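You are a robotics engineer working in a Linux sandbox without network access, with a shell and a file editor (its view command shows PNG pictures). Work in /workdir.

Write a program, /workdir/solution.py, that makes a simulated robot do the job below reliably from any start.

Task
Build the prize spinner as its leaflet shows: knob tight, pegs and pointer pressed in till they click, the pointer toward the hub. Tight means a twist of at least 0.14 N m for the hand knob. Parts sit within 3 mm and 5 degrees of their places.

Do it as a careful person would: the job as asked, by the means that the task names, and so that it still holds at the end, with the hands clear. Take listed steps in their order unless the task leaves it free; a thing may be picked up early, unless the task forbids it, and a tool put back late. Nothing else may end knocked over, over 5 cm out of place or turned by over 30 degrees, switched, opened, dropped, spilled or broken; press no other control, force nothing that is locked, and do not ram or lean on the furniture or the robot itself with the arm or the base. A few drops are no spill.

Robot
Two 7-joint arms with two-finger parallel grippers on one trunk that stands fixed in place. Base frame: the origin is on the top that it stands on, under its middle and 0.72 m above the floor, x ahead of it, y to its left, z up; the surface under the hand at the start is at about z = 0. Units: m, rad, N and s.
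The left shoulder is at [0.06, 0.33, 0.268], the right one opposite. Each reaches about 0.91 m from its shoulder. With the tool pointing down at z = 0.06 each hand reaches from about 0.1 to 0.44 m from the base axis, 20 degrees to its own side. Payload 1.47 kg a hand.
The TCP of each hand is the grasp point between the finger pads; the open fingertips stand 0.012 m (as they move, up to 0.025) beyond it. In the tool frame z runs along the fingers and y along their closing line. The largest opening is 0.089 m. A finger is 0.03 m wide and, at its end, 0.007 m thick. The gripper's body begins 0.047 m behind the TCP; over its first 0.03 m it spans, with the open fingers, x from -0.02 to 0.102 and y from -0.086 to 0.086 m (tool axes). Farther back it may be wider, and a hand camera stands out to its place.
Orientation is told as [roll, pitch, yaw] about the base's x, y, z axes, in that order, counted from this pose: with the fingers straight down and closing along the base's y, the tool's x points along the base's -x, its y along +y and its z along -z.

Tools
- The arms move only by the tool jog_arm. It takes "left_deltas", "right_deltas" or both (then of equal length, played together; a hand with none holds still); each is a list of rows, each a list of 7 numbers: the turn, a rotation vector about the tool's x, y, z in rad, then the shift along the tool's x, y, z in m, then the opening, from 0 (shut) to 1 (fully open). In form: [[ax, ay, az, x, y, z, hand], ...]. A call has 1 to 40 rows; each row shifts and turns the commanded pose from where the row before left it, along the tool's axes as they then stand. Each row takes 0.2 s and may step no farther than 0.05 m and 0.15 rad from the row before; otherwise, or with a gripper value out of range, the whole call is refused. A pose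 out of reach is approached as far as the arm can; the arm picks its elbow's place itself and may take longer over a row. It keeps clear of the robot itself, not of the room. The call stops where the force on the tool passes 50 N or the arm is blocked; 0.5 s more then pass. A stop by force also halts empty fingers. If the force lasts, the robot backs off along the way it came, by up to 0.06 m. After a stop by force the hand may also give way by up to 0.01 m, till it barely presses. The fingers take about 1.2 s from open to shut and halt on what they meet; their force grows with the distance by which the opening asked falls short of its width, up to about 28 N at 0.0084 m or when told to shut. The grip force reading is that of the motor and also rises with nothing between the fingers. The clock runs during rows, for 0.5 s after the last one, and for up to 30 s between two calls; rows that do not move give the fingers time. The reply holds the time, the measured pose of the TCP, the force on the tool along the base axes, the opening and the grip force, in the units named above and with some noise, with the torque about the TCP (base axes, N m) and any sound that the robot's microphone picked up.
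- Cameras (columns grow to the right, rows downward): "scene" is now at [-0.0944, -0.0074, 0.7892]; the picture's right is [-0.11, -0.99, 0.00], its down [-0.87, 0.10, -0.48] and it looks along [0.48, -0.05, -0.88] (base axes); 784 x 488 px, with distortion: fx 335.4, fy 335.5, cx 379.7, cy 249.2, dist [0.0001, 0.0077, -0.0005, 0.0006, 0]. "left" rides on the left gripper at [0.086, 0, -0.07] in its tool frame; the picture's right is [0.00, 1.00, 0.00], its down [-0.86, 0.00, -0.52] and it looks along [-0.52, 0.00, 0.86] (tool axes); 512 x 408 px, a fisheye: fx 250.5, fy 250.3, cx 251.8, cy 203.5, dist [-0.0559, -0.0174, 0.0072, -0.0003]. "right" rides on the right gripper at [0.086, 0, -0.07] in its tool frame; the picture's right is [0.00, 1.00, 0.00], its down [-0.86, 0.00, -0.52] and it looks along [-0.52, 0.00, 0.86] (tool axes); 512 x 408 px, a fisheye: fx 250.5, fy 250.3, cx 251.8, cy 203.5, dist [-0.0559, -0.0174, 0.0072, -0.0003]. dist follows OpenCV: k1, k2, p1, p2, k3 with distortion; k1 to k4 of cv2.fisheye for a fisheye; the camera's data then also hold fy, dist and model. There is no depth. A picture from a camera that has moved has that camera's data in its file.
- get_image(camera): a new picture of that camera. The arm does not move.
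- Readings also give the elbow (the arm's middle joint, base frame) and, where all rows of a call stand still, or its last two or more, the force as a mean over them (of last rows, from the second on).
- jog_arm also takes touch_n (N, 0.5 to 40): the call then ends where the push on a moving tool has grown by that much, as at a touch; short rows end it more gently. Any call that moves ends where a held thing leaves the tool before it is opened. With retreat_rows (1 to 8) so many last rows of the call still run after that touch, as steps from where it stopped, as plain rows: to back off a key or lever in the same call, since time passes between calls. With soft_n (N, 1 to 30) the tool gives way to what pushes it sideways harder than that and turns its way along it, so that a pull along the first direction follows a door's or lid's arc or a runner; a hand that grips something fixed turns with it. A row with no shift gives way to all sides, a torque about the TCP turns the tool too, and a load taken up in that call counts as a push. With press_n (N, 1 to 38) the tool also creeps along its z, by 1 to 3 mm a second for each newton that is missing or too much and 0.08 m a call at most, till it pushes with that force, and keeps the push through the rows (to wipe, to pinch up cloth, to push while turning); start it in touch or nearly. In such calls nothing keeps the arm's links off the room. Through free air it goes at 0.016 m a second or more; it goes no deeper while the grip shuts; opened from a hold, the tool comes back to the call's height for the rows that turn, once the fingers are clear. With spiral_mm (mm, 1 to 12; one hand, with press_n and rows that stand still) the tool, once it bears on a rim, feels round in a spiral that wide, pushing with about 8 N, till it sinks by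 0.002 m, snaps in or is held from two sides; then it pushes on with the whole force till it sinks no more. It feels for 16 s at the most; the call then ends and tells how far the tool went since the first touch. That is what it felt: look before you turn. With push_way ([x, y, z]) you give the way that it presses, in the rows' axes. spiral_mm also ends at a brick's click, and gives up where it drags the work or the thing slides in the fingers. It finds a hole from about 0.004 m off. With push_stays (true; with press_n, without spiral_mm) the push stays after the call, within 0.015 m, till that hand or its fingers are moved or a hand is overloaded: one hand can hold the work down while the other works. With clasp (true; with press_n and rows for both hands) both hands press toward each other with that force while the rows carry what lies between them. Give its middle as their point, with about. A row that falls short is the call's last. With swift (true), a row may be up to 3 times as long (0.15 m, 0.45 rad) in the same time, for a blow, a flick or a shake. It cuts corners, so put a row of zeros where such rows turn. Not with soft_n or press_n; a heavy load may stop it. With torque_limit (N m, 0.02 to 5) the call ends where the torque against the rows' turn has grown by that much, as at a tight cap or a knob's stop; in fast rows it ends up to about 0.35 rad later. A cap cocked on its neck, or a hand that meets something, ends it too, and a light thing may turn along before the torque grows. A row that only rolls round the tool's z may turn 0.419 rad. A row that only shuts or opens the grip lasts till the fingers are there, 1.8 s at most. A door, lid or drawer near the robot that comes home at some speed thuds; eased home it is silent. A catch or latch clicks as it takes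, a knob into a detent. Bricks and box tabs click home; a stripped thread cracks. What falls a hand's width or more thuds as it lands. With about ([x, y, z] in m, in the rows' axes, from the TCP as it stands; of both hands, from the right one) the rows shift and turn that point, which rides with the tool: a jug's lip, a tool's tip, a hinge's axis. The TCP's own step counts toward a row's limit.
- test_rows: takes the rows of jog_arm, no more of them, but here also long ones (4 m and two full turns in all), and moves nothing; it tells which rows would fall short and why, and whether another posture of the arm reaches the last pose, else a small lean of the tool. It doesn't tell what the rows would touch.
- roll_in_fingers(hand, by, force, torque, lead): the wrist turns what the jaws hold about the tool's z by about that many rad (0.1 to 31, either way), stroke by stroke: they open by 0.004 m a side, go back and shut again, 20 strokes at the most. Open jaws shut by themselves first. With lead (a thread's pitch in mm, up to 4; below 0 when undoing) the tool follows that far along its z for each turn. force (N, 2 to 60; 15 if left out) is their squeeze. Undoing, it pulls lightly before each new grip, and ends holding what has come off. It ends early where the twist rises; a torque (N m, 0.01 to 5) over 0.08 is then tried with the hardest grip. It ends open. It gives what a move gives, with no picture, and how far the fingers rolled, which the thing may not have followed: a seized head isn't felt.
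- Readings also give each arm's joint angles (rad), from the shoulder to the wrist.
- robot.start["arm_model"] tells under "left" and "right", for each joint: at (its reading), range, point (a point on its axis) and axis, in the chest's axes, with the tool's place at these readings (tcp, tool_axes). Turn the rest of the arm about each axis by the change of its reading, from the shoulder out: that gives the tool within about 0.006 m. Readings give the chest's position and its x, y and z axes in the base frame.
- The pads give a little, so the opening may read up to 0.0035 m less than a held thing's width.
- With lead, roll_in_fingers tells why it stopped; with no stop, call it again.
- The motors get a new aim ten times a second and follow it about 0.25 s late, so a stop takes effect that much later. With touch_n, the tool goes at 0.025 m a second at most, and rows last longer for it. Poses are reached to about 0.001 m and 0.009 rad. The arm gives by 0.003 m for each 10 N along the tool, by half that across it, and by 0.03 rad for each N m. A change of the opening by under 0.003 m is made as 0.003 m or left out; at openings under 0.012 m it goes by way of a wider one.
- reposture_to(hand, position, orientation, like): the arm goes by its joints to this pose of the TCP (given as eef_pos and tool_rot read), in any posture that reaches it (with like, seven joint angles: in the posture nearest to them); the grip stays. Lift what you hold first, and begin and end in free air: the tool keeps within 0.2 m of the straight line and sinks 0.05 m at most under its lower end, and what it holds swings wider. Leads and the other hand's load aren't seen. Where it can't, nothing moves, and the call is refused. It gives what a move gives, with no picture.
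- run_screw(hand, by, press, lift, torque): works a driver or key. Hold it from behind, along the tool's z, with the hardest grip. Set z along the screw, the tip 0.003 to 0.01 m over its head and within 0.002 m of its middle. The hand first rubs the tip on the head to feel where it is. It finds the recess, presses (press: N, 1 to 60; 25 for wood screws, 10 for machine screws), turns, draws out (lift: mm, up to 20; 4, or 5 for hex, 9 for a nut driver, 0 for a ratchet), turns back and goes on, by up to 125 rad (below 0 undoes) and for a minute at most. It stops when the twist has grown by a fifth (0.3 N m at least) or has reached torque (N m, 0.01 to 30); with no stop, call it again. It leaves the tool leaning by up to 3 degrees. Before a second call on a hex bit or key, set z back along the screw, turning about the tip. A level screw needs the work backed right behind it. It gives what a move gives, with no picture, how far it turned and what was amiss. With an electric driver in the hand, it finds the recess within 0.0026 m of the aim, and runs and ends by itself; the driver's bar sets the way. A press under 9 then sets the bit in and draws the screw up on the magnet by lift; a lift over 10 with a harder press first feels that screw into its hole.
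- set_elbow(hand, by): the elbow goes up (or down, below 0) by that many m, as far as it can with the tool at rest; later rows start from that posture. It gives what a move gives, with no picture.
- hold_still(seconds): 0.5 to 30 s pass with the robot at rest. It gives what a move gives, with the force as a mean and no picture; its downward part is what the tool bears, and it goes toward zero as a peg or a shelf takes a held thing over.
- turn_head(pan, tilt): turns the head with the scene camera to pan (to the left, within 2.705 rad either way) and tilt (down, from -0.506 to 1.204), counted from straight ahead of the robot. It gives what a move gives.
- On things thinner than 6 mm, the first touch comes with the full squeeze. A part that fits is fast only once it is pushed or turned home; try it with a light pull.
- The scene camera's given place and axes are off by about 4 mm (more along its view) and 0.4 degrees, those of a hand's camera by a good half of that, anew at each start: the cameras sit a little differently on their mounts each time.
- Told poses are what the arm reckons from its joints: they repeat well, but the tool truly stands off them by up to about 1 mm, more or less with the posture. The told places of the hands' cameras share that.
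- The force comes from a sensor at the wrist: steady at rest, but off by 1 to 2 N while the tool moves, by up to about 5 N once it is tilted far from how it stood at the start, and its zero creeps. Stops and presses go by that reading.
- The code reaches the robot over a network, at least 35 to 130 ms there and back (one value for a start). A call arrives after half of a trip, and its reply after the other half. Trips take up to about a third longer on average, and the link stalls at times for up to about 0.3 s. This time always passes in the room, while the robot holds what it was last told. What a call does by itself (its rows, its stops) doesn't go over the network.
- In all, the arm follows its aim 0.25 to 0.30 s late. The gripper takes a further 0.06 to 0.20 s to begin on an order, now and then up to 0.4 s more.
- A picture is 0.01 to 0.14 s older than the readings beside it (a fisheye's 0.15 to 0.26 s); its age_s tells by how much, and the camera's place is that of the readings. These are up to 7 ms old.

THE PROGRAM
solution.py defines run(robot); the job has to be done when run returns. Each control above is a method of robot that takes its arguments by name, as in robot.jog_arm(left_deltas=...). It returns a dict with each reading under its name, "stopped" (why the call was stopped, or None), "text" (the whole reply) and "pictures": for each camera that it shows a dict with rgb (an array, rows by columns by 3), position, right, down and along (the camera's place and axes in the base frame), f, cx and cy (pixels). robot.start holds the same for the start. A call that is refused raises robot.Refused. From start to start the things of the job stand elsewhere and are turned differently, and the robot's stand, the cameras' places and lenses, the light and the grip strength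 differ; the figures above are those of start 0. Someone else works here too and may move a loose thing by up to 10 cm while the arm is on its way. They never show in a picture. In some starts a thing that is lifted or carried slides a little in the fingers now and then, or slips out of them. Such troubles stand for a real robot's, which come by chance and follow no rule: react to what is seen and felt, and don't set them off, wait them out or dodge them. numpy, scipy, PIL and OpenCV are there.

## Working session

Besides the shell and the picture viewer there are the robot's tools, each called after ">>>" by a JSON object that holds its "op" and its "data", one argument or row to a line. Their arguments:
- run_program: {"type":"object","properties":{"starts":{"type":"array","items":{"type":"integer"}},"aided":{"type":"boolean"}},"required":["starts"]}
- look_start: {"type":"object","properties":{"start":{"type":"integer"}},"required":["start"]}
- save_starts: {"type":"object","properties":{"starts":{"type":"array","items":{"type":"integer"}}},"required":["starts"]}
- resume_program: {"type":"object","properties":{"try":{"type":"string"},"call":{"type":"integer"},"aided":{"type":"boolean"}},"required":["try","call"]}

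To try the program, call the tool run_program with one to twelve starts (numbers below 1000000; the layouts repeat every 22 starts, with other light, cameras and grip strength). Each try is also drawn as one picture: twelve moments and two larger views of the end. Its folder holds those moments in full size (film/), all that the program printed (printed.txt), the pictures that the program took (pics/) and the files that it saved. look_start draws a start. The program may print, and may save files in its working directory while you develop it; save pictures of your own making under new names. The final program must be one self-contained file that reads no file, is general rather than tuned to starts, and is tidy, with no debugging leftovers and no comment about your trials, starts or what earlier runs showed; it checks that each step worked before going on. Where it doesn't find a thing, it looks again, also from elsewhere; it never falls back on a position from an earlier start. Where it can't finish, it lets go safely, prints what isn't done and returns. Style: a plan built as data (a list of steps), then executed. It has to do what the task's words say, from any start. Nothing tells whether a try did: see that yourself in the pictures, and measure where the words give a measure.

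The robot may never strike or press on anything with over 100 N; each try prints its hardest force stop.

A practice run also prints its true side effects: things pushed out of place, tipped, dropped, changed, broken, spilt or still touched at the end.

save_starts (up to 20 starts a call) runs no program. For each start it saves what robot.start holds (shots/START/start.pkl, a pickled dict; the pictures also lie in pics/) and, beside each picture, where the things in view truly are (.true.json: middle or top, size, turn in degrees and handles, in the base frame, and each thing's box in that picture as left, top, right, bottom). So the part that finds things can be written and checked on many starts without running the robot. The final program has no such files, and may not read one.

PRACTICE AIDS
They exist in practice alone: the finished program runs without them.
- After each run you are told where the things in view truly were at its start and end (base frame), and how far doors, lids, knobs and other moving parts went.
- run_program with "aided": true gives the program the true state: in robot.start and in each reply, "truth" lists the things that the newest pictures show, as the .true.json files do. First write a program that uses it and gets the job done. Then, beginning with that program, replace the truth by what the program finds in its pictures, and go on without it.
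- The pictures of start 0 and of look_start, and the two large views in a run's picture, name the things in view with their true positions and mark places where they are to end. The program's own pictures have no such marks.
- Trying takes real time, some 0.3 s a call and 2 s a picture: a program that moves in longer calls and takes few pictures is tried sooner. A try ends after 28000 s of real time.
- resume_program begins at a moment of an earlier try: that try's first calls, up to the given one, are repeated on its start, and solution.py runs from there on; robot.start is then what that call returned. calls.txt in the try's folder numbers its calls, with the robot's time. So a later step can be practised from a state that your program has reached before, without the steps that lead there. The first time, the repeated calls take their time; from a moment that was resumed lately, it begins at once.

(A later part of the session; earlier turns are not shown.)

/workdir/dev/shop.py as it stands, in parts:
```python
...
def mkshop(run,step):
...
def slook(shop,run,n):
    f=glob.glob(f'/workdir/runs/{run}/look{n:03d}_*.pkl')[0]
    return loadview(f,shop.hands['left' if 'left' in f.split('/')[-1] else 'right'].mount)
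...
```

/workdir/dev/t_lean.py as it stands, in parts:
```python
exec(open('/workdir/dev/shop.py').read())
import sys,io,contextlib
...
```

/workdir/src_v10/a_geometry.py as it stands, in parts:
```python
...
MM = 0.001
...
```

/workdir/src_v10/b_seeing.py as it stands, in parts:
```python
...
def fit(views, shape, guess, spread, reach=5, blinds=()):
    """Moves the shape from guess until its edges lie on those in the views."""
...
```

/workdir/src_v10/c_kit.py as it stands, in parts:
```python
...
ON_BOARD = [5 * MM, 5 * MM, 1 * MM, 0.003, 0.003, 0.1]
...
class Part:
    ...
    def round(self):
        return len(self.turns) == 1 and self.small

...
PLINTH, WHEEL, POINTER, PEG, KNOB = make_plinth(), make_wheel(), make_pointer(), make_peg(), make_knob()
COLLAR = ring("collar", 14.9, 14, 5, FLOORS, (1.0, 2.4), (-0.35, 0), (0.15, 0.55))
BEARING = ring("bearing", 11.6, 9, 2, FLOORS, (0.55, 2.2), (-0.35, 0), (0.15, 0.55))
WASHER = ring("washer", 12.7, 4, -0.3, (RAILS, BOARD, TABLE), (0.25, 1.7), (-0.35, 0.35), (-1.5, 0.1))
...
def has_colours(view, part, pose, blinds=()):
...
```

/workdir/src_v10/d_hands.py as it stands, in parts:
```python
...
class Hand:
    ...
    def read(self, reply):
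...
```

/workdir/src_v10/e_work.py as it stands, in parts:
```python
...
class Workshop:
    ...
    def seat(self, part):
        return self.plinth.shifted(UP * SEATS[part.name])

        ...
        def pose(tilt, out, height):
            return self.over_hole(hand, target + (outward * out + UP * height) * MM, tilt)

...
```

```bash
cd /workdir && for f in runs/0[4-6]*_start*/printed.txt; do grep -n "left the tool" $f | while IFS=: read n rest; do st=$(head -n $n $f | grep '^==' | tail -1 | cut -c4-32); prev=$(sed -n "$((n-1))p" $f | cut -c1-50); echo "$(echo $f | cut -d/ -f2) | $st | $prev | $(echo $rest | grep -o 'row [0-9]*')"; done; done | head -60; echo; grep -h "seated" runs/06[239]_start*/printed.txt | awk '{print $2, $NF}' | sort -k1,1 -k2,2n | awk '{a[$1]=a[$1]" "sprintf("%.2f",$2)} END{for(k in a) print k, a[k]}'; cat dev/shop.py; cat dev/dbg.py
```

```text
046_start13 | press in peg 4 (call 298, loo |    centred by -0.22725168208304058 | row 5
046_start18 | put the wheel on the axle (ca |    hold wheel [ 0.114  -0.0182  0.0001] [-0.1166   | row 5
046_start19 | put the washer on the axle (c |    hold washer [ 0.4019 -0.      0.0001] [-0.      | row 1
050_start21 | press in peg 5 (call 365, loo |    centred by -0.35592909526144245 | row 8
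050_start21 | press in peg 8 (call 506, loo |    centred by 0.23343994553570724 | row 6
050_start22 | put the bearing on the axle ( |    hold bearing [-0.2924 -0.0001 -0.0602] [-0.     | row 3
052_start27 | press in the pointer (call 47 |      push z 28.69 F 8.5 side [0.65 0.12] f [-1.5 - | row 1
052_start27 | press in the pointer (call 47 |    ~ 509 jog_arm ['stopped in row 1 (right hand):  | row 1
052_start28 | press in peg 7 (call 401, loo |    centred by -0.3474846057359704 | row 9
052_start28 | press in peg 8 (call 500, loo |    centred by 0.09173944073309626 | row 11
052_start28 | press in peg 8 (call 500, loo |    centred by 0.19212549566566262 | row 4
058_start0 | screw the knob tight (call 44 |    hold knob [ 0.037 -0.    -0.   ] [0. 0. 0.] sup | row 5
058_start0 | press in the pointer (call 11 |      tug 3.8 -0.5 | row 5
058_start2 | put the bearing on the axle ( |    hold bearing [ 0.2267 -0.0001  0.046 ] [ 0.     | row 5
062_start203 | press in peg 6 (call 428, loo |    centred by -0.5849863226358165 | row 6
062_start208 | put the collar on the axle (c |      tap 0 [ 0.   0.5 -4.4] -0.3 | row 9
062_start208 | press in peg 2 (call 257, loo |    centred by 0.8605335963277616 | row 7
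062_start208 | press in peg 2 (call 257, loo |    resync right [ 8.2139  4.4374 16.5793] [ 0.02   | row 1
063_start214 | put the wheel on the axle (ca |    hold wheel [-0.0717 -0.1626 -0.0003] [ 0.0313 - | row 4
063_start216 | press in peg 3 (call 281, loo |    centred by 0.06760553791035351 | row 5
063_start218 | put the bearing on the axle ( |    hold bearing [ 0.2807 -0.      0.0578] [0.      | row 5
063_start220 | put the wheel on the axle (ca |    hold wheel [ 0.1206 -0.0765  0.0005] [-0.0396   | row 9
067_start7 | put the bearing on the axle ( |    hold bearing [-0.5431 -0.     -0.1093] [-0.     | row 5
068_start0 | put the bearing on the axle ( |    hold bearing [-0.1237  0.0001 -0.0249] [0.      | row 5
068_start6 | put the wheel on the axle (ca |    hold wheel [-0.0779 -0.0606  0.0001] [ 0.0595   | row 6
069_start306 | screw the knob tight (call 17 |    hold knob [ 0.691  -0.     -0.0038] [0. 0. 0.]  | row 5
069_start310 | press in peg 3 (call 300, loo |    centred by 0.6822649997192953 | row 5
069_start310 | press in peg 5 (call 431, loo |    centred by 0.29239480358594916 | row 5

wheel  0.92 0.93 0.94 0.95 0.95 0.95 0.95 0.95 0.95 0.95 0.95 0.95 0.96 0.96 0.96 0.96 0.96 0.96 0.96 0.96 0.96 0.96 0.97 0.97 0.97 0.97 0.97 0.97 0.97 0.97 0.97 0.97 0.97 0.97 0.98 0.98
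washer  0.57 0.69 0.73 0.76 0.77 0.78 0.82 0.84 0.86 0.86 0.86 0.87 0.88 0.88 0.88 0.89 0.89 0.90 0.90 0.91 0.92 0.92 0.92 0.92 0.92 0.92 0.93 0.93 0.94 0.95 0.95 0.95 0.95 0.96 0.97 0.97
bearing  0.58 0.63 0.66 0.67 0.68 0.68 0.68 0.71 0.72 0.73 0.73 0.74 0.75 0.76 0.78 0.78 0.78 0.79 0.79 0.79 0.79 0.79 0.80 0.81 0.81 0.83 0.84 0.84 0.86 0.87 0.87 0.87 0.87 0.89 0.91 0.92
knob  0.68 0.68 0.73 0.73 0.74 0.75 0.75 0.76 0.76 0.77 0.78 0.78 0.78 0.78 0.78 0.78 0.78 0.78 0.79 0.80 0.80 0.80 0.80 0.83 0.83 0.83 0.83 0.83 0.83 0.83 0.83 0.85 0.85 0.85 0.86 0.88
collar  0.83 0.84 0.85 0.90 0.93 0.97 0.97 0.97 0.97 0.97 0.97 0.97 0.97 0.97 0.97 1.00 1.00 1.00 1.00 1.00 1.00 1.00 1.00 1.00 1.00 1.00 1.00 1.00 1.00 1.00 1.00 1.00 1.00 1.00 1.00 1.00
# offline workshop from a state file
exec(open('/workdir/dev/off.py').read())
for f in ('d_hands','e_work'): exec(open(f'/workdir/src/{f}.py').read())
def mkshop(run,step):
    st=eval(open(f'/workdir/runs/{run}/state{step:02d}.txt').read())
    P=lambda p: None if p is None else Pose(np.array(p[0]),np.array(p[1]))
    shop=Workshop.__new__(Workshop); parts={p.name:p for p in (COLLAR,BEARING,WHEEL,WASHER,KNOB)}
    shop.plinth,shop.wheel,shop.stack,shop.pegged=P(st['plinth']),P(st['wheel']),[parts[n] for n in st['stack']],set(st['pegged'])
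    shop.height_error=st['other']['height_error']; shop.failed_grasps=0; shop.sighted={}; shop.proud=None
    st2=eval(open(sorted(glob.glob(f'/workdir/runs/{run}/state0[02].txt'))[-1]).read()) if glob.glob(f'/workdir/runs/{run}/state0[02].txt') else st
    pl=P(st2['plinth']); shop.board=Pose(level(pl.place(BOARD_MIDDLE))+UP*BOARD).spun(pl.yaw); w=st2['sighted'].get('wheel')
    shop.loose_wheel=Pose(np.array([0,0,-1.]) if not w else np.array(w[0] if len(w[0])==3 else w[0][0]))
    shop.hands={}
    for side,h in st['hands'].items():
        hand=Hand.__new__(Hand); hand.side=side; hand.sign=1 if side=='left' else -1; hand.shoulder=np.array([.06,.33*hand.sign,.268]); hand.mount=np.array(h['mount']); hand.load=None; hand.middles=h['middles']
        shop.hands[side]=hand
    return shop
def slook(shop,run,n):
    f=glob.glob(f'/workdir/runs/{run}/look{n:03d}_*.pkl')[0]
    return loadview(f,shop.hands['left' if 'left' in f.split('/')[-1] else 'right'].mount)
def tr(v,name): return [(*np.round(np.array(t['centre'])*1000).astype(int).tolist(),t['tilt']) for t in v.truth if name in t['name']]

# ---- development only
import pickle
np.set_printoptions(precision=4, suppress=True, linewidth=200)
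class Spy:
    def __init__(s, robot):
        s.r = robot; s.start = robot.start; s.Refused = robot.Refused; s.last = robot.start; s.n = 0; s.calls = 0; s.truth = robot.start.get('truth', [])
    def __getattr__(s, name):
        def call(**kw):
            rep = getattr(s.r, name)(**kw); s.calls += 1
            if 'truth' in rep: s.truth = rep['truth']
            if name == 'get_image':
                cam = kw['camera']; p = rep['pictures'][cam]
                pickle.dump((p, {k: v for k, v in s.last.items() if k not in ('pictures', 'truth', 'arm_model')}, rep.get('truth')), open(f'look{s.n:03d}_{cam}.pkl', 'wb'))
                s.n += 1
                if 'truth' in rep:
                    tcp = np.array(s.last[cam + '_eef_pos'])
                    print('   T look', s.n - 1, np.round(tcp * 1000).tolist(), [(t['name'].split()[-1], *np.round(np.array(t['centre']) * 1000).astype(int).tolist(), t['tilt']) for t in rep['truth'] if np.linalg.norm(np.array(t['centre']) - tcp + [0, 0, .025]) < .04])
                hs = [l for l in rep['text'].split('\n') if l.startswith('heard')]
                if hs: print('   ~ (image)', hs)
            elif name != 'test_rows':
                s.last = rep
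                ex = [l for l in rep['text'].split('\n') if not l.startswith(('t:', 'left_', 'right_', 'chest', 'head pan', 'left joints', 'right joints'))]
                ex = [l for l in ex if 'changed by as much as was asked' not in l]
                if ex: print('   ~', s.calls, name, [e[:260] for e in ex])
            return rep
        return call
def dump_state(shop, number, robot):
    P = lambda p: None if p is None else (p.at.tolist(), p.axes.tolist())
    st = dict(number=number, call=robot.calls + BASE_CALL, board=P(shop.board), loose_wheel=P(shop.loose_wheel), plinth=P(shop.plinth), wheel=P(shop.wheel), stack=[p.name for p in shop.stack], pegged=[int(h) for h in shop.pegged], offsets=[float(a) for a in shop.peg_offsets],
              sighted={k.name: [p.tolist() for p in v] for k, v in shop.sighted.items()},
              other={k: (v.tolist() if isinstance(v, np.ndarray) else v) for k, v in shop.__dict__.items() if isinstance(v, (float, int, np.ndarray))},
              hands={s: dict(mount=P(h.mount) if isinstance(h.mount, Pose) else h.mount.tolist(), aim=P(h.aim), opening=float(h.opening), places=[P(q) for q in h.camera_places], middles=[float(m) for m in h.middles]) for s, h in shop.hands.items()})
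    st['other'] = {k: float(v) if isinstance(v, np.floating) else v for k, v in st['other'].items()}
    open(f'state{number:02d}.txt', 'w').write(repr(st))
def load_state(shop):
    global BASE_CALL
    st = RESUME
    if not st: return 0
    BASE_CALL = st['call']
    P = lambda p: None if p is None else Pose(np.array(p[0]), np.array(p[1]))
    parts = {p.name: p for p in (COLLAR, BEARING, WHEEL, WASHER, KNOB)}
    shop.plinth, shop.wheel, shop.stack, shop.pegged = P(st['plinth']), P(st['wheel']), [parts[n] for n in st['stack']], set(st['pegged'])
    shop.board = P(st['board']) if 'board' in st else shop.plinth and Pose(level(shop.plinth.place(BOARD_MIDDLE)) + UP * BOARD).spun(shop.plinth.yaw)
    shop.loose_wheel = P(st['loose_wheel']) if 'loose_wheel' in st else Pose(np.array(st['sighted']['wheel'][0] if st['sighted'].get('wheel') else [0, 0, -1.]))
    shop.peg_offsets = st.get('offsets', [])
    shop.sighted = {q: [np.array(p if len(p) == 3 else p[0]) for p in st['sighted'].get(q.name, [])] for q in (WHEEL, PEG)}
    for k, v in st['other'].items(): setattr(shop, k, np.array(v) if isinstance(v, list) else v)
    for s, h in st['hands'].items():
        hand = shop.hands[s]; hand.mount = P(h['mount']) if len(h['mount']) == 2 else np.array(h['mount']); hand.opening = h['opening']
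        hand.camera_places = [P(q) for q in h.get('places', [])]
        hand.middles = h.get('middles', [])
        if h['aim']: hand.aim = P(h['aim'])
    return st['number']
BASE_CALL = 0
RESUME = None
STOP = 99
_run = run
def run(robot):
    try: _run(robot)
    except Exception:
        import traceback; print(traceback.format_exc())
    print("\n" * 3000)
```

```bash
cd /workdir && awk '/== put the collar/,/== put the bearing/' runs/062_start208/printed.txt | cut -c1-220; echo ......; awk '/== press in peg 2/,/== turn the wheel on after peg 2/' runs/062_start208/printed.txt | grep -v -E "push|survey" | cut -c1-220 | head -60; cat dev/e_slip.py
```

```text
== put the collar on the axle (call 12, look 6, t 16)
    found collar [(249.7, 315.2, 12.0, 0.88)]
    found collar [(249.9, 315.0, 12.0, 0.87)]
    found collar [(249.9, 315.0, 12.0, 0.87)]
   grasp: 24 free 0
    found collar [(250.1, 315.6, 12.0, 0.9)]
   foot [249.9326 315.2183  12.3262]
    found collar [(250.1, 315.6, 12.0, 0.9)]
   grasp: 24 free 0
  gripped 0.0293 [-0.1905  0.0348 -0.5073]
   centred by -0.007798640465600526
   hold collar [-0.0579 -0.     -0.0115] [0.     0.3831 0.    ] sup 0.70 53 tw -0.15
   hold collar [-0.1143 -0.     -0.022 ] [0.     0.2817 0.    ] sup 0.81 48 tw -0.18
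   follow [291.816  -90.6884  35.9891] yaw -1.00 tilt 0.04 sup 0.98 122
     tap 0 [ 0.3  0.4 -1. ] -0.4
     tap 0 [ 0.3  0.5 -1.9] -0.3
     tap 0 [ 0.   0.5 -4.4] -0.3
   ~ 34 jog_arm ['stopped in row 9 (left hand): the held thing left the tool; the commanded pose is now the measured one']
put the collar on the axle: the collar slipped out of the fingers
   follow [292.0062 -91.0443  36.0344] yaw -1.01 tilt 0.11 sup 0.93 184
    found collar [(292.1, -91.2, 36.0, 0.78)]
    found toppled collar [(293.6, -93.1, 40.0, 1.0, 13)]
    found collar [(292.0, -91.1, 36.0, 0.79)]
    found collar [(292.0, -91.1, 36.0, 0.79)]
   grasp: 36 free 0
    found toppled collar [(295.1, -90.1, 40.9, 0.96, 18)]
    found collar [(292.0, -91.1, 36.0, 0.79)]
   grasp: 33 free 0
    found toppled collar [(293.0, -89.8, 43.6, 0.76, 28), (293.1, -91.7, 52.2, 0.45, 95)]
   measured [292.1492 -91.1016  43.5437] tilt 1 way 140 sup 0.91
   grasp: 33 free 0
  gripped 0.0293 [-0.5492 -0.4984 -7.4437]
   centred by 0.5833168327356586
     tug 1.8 -0.2
     tug 3.0 -0.8
     tug 3.9 -1.0
     tug 6.0 -0.3
   lay out: lean -0.00 tilt 0.00 False
   put back [ 0.0973 -0.7649  0.4682] stopped in row 7 (left hand): the force on the tool changed by as much as was asked; the commanded pose now lies on the row's line, as far along as the tool got
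    found collar [(394.8, 81.6, 12.0, 0.89)]
    found collar [(394.8, 81.6, 12.0, 0.89)]
   grasp: 36 free 0
    found collar [(396.0, 81.6, 12.0, 0.91)]
   foot [394.5363  81.5247  13.8037]
    found collar [(396.0, 81.6, 12.0, 0.89)]
   grasp: 36 free 0
  gripped 0.0295 [ 0.0905  0.4512 -0.5   ]
   centred by 0.060160656703542315
   hold collar [0.5336 0.     0.0017] [-0.      1.7283 -0.    ] sup 0.82 56 tw 0.11
   hold collar [-0.0368  0.      0.001 ] [ 0.     -0.5018 -0.    ] sup 0.86 56 tw 0.09
   follow [291.3702 -90.9753  36.2402] yaw -0.89 tilt 0.07 sup 0.92 135
     tap 0 [ 0.3  0.1 -1.8] -0.3
     tap 0 [ 0.2 -0.1 -3. ] -0.2
  lowered to [0.1724 0.2003 1.7918] [ 3.  -0.3  1.4]
   follow [292.111  -90.9531  35.6105] yaw -0.96 tilt 0.19 sup 0.93 151
  seated collar [-0.1775  0.1039 -0.3993] 0.9032257795333862
== put the bearing on the axle (call 87, look 22, t 134)
......
== press in peg 2 (call 257, look 57, t 523)
    found peg [(291.6, -352.0, 14.0, 1.0)]
    found peg [(290.4, -410.3, 14.0, 1.0), (230.0, -409.2, 14.0, 1.0), (231.3, -350.8, 14.0, 1.0), (291.6, -352.0, 14.0, 1.0), (232.5, -292.7, 14.0, 1.0)]
   grasp: 36 free 0
    found peg [(291.9, -351.4, 14.0, 1.0)]
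   foot [ 291.554  -351.8977   14.7861]
    found peg [(291.9, -351.4, 14.0, 1.0)]
   grasp: 36 free 0
  gripped 0.012 [ 0.5411 -0.2922 -0.7073]
   centred by 0.8605335963277616
   ~ 268 jog_arm ['heard: thud', 'stopped in row 7 (right hand): the held thing left the tool; the commanded pose is now the measured one']
press in peg 2: the peg slipped out of the fingers
   follow [291.6298 -91.968   59.876 ] yaw 43.57 tilt 0.09 sup 0.92 199
   plinth yaw -1.81
    found peg [(305.0, -273.5, 14.0, 1.0), (232.0, -293.0, 14.0, 1.0), (233.3, -234.8, 14.0, 1.0), (293.6, -236.0, 14.0, 1.0)]
    found toppled peg [(292.9, -238.6, 53.1, 0.87, 175), (303.2, -273.9, 51.7, 0.86, 176), (234.5, -292.3, 52.8, 0.86, 174), (234.2, -235.4, 52.2, 0.75, 179), (389.9, -238.4, 30.4, 0.7, 88), (367.6, -281.6, 31.4, 0.6, 89
    found toppled peg [(367.8, -282.2, 28.1, 0.54, 86)]
    found peg [(300.5, -273.4, 14.0, 1.0), (296.5, -238.2, 22.0, 1.0)]
    found pointer [(383.2, -253.3, 14.0, 0.84)]
   grasp: 0 free 0
   grasp: 0 free 0
    found peg [(369.9, -259.2, 22.0, 0.73)]
    found peg [(301.4, -271.8, 14.0, 1.0), (296.4, -238.7, 22.0, 0.95)]
    found pointer [(383.6, -252.9, 14.0, 0.89)]
   grasp: 2 free 1
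    found toppled peg [(355.6, -254.2, 34.1, 0.5, 93)]
    found peg [(301.4, -271.8, 14.0, 1.0), (296.4, -238.7, 22.0, 0.95)]
    found pointer [(383.6, -252.9, 14.0, 0.88)]
   grasp: 9 free 1
   resync right [ 8.2139  4.4374 16.5793] [ 0.02   -0.0356  0.0028]
   ~ 284 jog_arm ['stopped in row 1 (right hand): the held thing left the tool; the commanded pose is now the measured one']
press in peg 2: the right hand cannot reach [ 0.366 -0.255  0.084]
   follow [291.5624 -91.8073  59.8804] yaw 43.58 tilt 0.07 sup 0.93 199
   plinth yaw -1.79
    found peg [(305.3, -273.6, 14.0, 1.0), (232.3, -293.1, 14.0, 1.0), (233.6, -234.7, 14.0, 1.0), (293.9, -236.0, 14.0, 1.0)]
    found toppled peg [(303.5, -273.9, 52.8, 0.89, 177), (293.2, -238.4, 51.7, 0.85, 173), (236.2, -237.0, 53.2, 0.8, 174), (235.6, -292.1, 52.4, 0.8, 172), (354.4, -239.0, 28.1, 0.65, 83), (367.5, -281.5, 31.7, 0.6, 88)
    found toppled peg [(368.4, -282.4, 29.8, 0.56, 86)]
    found peg [(300.9, -273.4, 14.0, 1.0), (296.4, -238.2, 22.0, 1.0)]
    found pointer [(383.7, -253.6, 14.0, 0.9)]
   grasp: 0 free 2
   grasp: 0 free 2
    found peg [(290.7, -410.4, 14.0, 1.0), (231.5, -350.6, 14.0, 1.0), (230.3, -408.9, 14.0, 1.0), (232.7, -292.5, 14.0, 1.0), (305.4, -268.8, 14.0, 1.0), (294.0, -235.2, 14.0, 1.0), (233.7, -234.1, 14.0, 1.0)]
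    found toppled peg [(290.4, -409.5, 51.5, 1.0, 178), (233.1, -407.9, 52.9, 0.87, 172), (234.3, -295.4, 52.4, 0.78, 171), (234.4, -353.0, 52.1, 0.76, 170), (305.0, -272.0, 52.0, 0.75, 172), (368.8, -237.8, 29.8, 0.54, 
    found toppled peg [(367.9, -282.4, 28.1, 0.56, 83)]
    found peg [(300.6, -272.3, 14.0, 0.98), (296.2, -238.1, 22.0, 1.0)]
    found pointer [(383.5, -253.2, 14.0, 0.9)]
   grasp: 0 free 5
   grasp: 0 free 5
    found peg [(370.1, -260.5, 22.0, 0.81)]
    found peg [(300.8, -271.6, 14.0, 1.0), (296.5, -238.7, 22.0, 0.92)]
    found pointer [(383.7, -253.2, 14.0, 0.93)]
   grasp: 2 free 6
    found peg [(294.0, -236.2, 14.0, 1.0), (304.5, -274.9, 14.0, 1.0), (233.7, -234.7, 14.0, 1.0)]
    found toppled peg [(294.5, -236.6, 52.6, 1.0, 176), (304.5, -272.5, 53.4, 0.9, 175), (235.0, -235.2, 52.7, 0.78, 178), (375.5, -224.9, 32.8, 0.51, 94)]
    found toppled peg [(367.3, -281.8, 29.6, 0.49, 86)]
    found peg [(300.4, -273.1, 14.0, 1.0), (296.3, -237.9, 22.0, 1.0)]
    found pointer [(383.4, -253.4, 14.0, 0.79)]
   grasp: 0 free 7
   grasp: 0 free 7
    found toppled peg [(395.8, -94.7, 66.2, 0.56, 179)]

import random
_move = Hand.move
def _slipping_move(hand, goal, step=0.04):
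    part = hand.load and hand.load.part
    if part and DROPS.get(part.name) and np.linalg.norm(level(goal.at - hand.aim.at)) > 0.05:
        DROPS[part.name] -= 1
        poses = hand.path(goal, 0.04); k = random.randint(0, len(poses) - 1)
        rows, before = [], hand.aim
        for i, pose in enumerate(poses):
            s = before.inverse() @ pose; before = pose
            rows.append([*map(float, np.r_[turn_vector(s.axes), s.at]), 0.0 if i < k - 2 else (part.width + 0.006) / FULL_WIDTH])
        hand.opening = part.width + 0.006; hand.load = None
        hand.read(hand.robot.jog_arm(**{hand.side + "_deltas": rows[:40]})); hand.aim = hand.tool
        hand.lost_at = poses[min(k + 1, len(poses) - 1)].at
        time.sleep(1.5)
        tr = hand.robot.r.get_image(camera='scene').get('truth', []); hand.robot.calls += 1
        print("DROP", part.name, k, len(poses), [(np.round(np.array(t['centre']) * 1000).astype(int).tolist(), t['tilt']) for t in tr if part.name == t['name'].split()[-1] and (part is not PEG or t['tilt'] > 5)])
        raise Trouble(f"the {part.name} slipped out of the fingers")
    return _move(hand, goal, step)
Hand.move = _slipping_move
_run0 = _run
def _run(robot):
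    random.seed(int(robot.start['right_eef_pos'][0] * 1e4) + SEED)
    _run0(robot)
SEED = 0
```

```bash
cd /workdir && cat dev/off.py | head -30; cat > dev/t_seat.py <<'E'
exec(open('/workdir/dev/shop.py').read())
import re, io, contextlib, collections
res=collections.defaultdict(list)
for d in sorted(glob.glob('/workdir/runs/06[239]_start*')):
    run=d.split('/')[-1]
    looks=[int(x) for x in re.findall(r'^== .*look (\d+)',open(d+'/printed.txt').read(),re.M)]
    if len(looks)<9: continue
    # (state step, look, part, present)
    for step,look,part,present in ((2,looks[2]-1,COLLAR,0),(3,looks[3]-1,COLLAR,1),(3,looks[3]-1,BEARING,0),(4,looks[4]-1,BEARING,1),(6,looks[6]-1,WASHER,0),(6,looks[6]-4,WASHER,0),(7,looks[7]-1,WASHER,1),(7,looks[7]-1,KNOB,0),(8,looks[8]-1,KNOB,1)):
        shop=mkshop(run,step); v=slook(shop,run,look)
        bl=[(PLINTH.shape,shop.plinth)]
        if step==2: shop.plinth=fit([v],PLINTH.shape,shop.plinth,ON_BOARD,5).pose
        s=fit([v],part.shape,shop.seat(part),[0.2*MM,0.2*MM,3*MM,0,0,0],3,bl)
        dz=(s.pose.at-shop.seat(part).at)[2]/MM
        res[part.name,present].append((s.support,dz,has_colours(v,replace(part,bored=False),s.pose)))
for k,v in res.items():
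    v=np.array(v); print(k,'sup',np.percentile(v[:,0],[0,10,50,90,100]).round(2),'dz',np.percentile(v[:,1],[0,10,50,90,100]).round(1),'col',v[:,2].mean().round(2), 'pass old',np.mean((v[:,0]>.35)&(v[:,1]<3)).round(2),'pass new',np.mean((v[:,0]>.5)&(abs(v[:,1])<2.5)).round(2))
E
python3 dev/t_seat.py
```

```text
import sys,glob,pickle,re
sys.path.insert(0,'/workdir/dev')
for f in sorted(glob.glob('/workdir/src/[a-c]*.py')): exec(open(f).read())
from geo import save
np.set_printoptions(precision=2,suppress=True,linewidth=220)
def loadview(path,mount=np.zeros(6)):
    p,r,tr=pickle.load(open(path,'rb')); side='left' if 'left' in path.split('/')[-1] else 'right'
    tool=Pose(np.array(r[side+'_eef_pos']),Rotation.from_euler('xyz',r[side+'_tool_rot']).as_matrix()@TOOL_DOWN)
    v=View(p,tool,mount); v.blinds.append((finger_shape(r[side+'_width']),tool)); v.truth=tr; v.side=side; v.reply=r; return v
def look(run,n,mount=np.zeros(6)): return loadview(glob.glob(f'/workdir/runs/{run}/look{n:03d}_*.pkl')[0],mount)
def oldview(path,side,width,mount=np.zeros(6)):
    p,r=pickle.load(open(path,'rb'))
    A=np.array([[0,1,0],[-.857,0,-.515],[-.515,0,.857]]).T
    u,_,vt=np.linalg.svd(np.array([p['right'],p['down'],p['along']]).T); R=(u@vt)@A.T
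    tool=Pose(np.array(p['position'])-R@[.086,0,-.07],R)
    v=View(p,tool,mount); v.blinds.append((finger_shape(width),tool)); v.truth=r.get('truth'); return v
def draw(v,items,centre=None,half=40,k=8,gamma=1.):
    im=(255*(np.clip(v.image,0,255)/255)**gamma).astype(np.uint8)
    if centre is None: c=np.array([256,204]); x0,y0=0,0; crop=im
    else:
        c=v.project(centre[None])[0].round().astype(int); x0,y0=c-half
        crop=cv2.copyMakeBorder(im,200,200,200,200,cv2.BORDER_CONSTANT)[y0+200:y0+200+2*half,x0+200:x0+200+2*half]
    crop=cv2.resize(crop,None,fx=k,fy=k,interpolation=cv2.INTER_CUBIC)
    for shape,pose,*bl in items:
        m=v.match(shape,pose,1.5,*bl)
        for p,q,w in zip(v.project(pose.place(m.points)),m.pixels,m.weights):
            a=tuple(int(t) for t in (p-[x0,y0]+.5)*k); b=tuple(int(t) for t in (q-[x0,y0]+.5)*k)
            cv2.circle(crop,a,1,(0,255,0) if w>.3 else (255,0,255),-1)
            if w>.3 and k>3: cv2.line(crop,a,b,(0,255,255),1)
    return crop
('collar', 0) sup [0.09 0.11 0.16 0.29 0.39] dz [-3.5 -1.5 -0.3  0.7  1.7] col 0.0 pass old 0.06 pass new 0.0
('collar', 1) sup [0.83 0.92 1.   1.   1.  ] dz [-2.3 -1.2 -0.3  0.6  0.9] col 1.0 pass old 1.0 pass new 1.0
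('bearing', 0) sup [0.19 0.22 0.3  0.35 0.36] dz [-1.6 -0.6  0.5  1.7  2.2] col 1.0 pass old 0.11 pass new 0.0
('bearing', 1) sup [0.58 0.67 0.79 0.87 0.92] dz [-3.4 -2.8 -0.9  0.8  1.7] col 1.0 pass old 1.0 pass new 0.83
('washer', 0) sup [0.09 0.13 0.17 0.25 0.38] dz [-2.6 -1.6 -0.1  0.9  2.4] col 0.99 pass old 0.01 pass new 0.0
('washer', 1) sup [0.57 0.76 0.9  0.95 0.97] dz [-1.2 -0.9 -0.7  0.1  1.7] col 1.0 pass old 1.0 pass new 1.0
('knob', 0) sup [0.23 0.27 0.34 0.44 0.52] dz [-2.4 -1.7 -0.6  0.3  1.1] col 0.0 pass old 0.44 pass new 0.03
('knob', 1) sup [0.68 0.73 0.78 0.85 0.88] dz [-0.9 -0.6 -0.2  0.2  0.5] col 1.0 pass old 1.0 pass new 1.0
```

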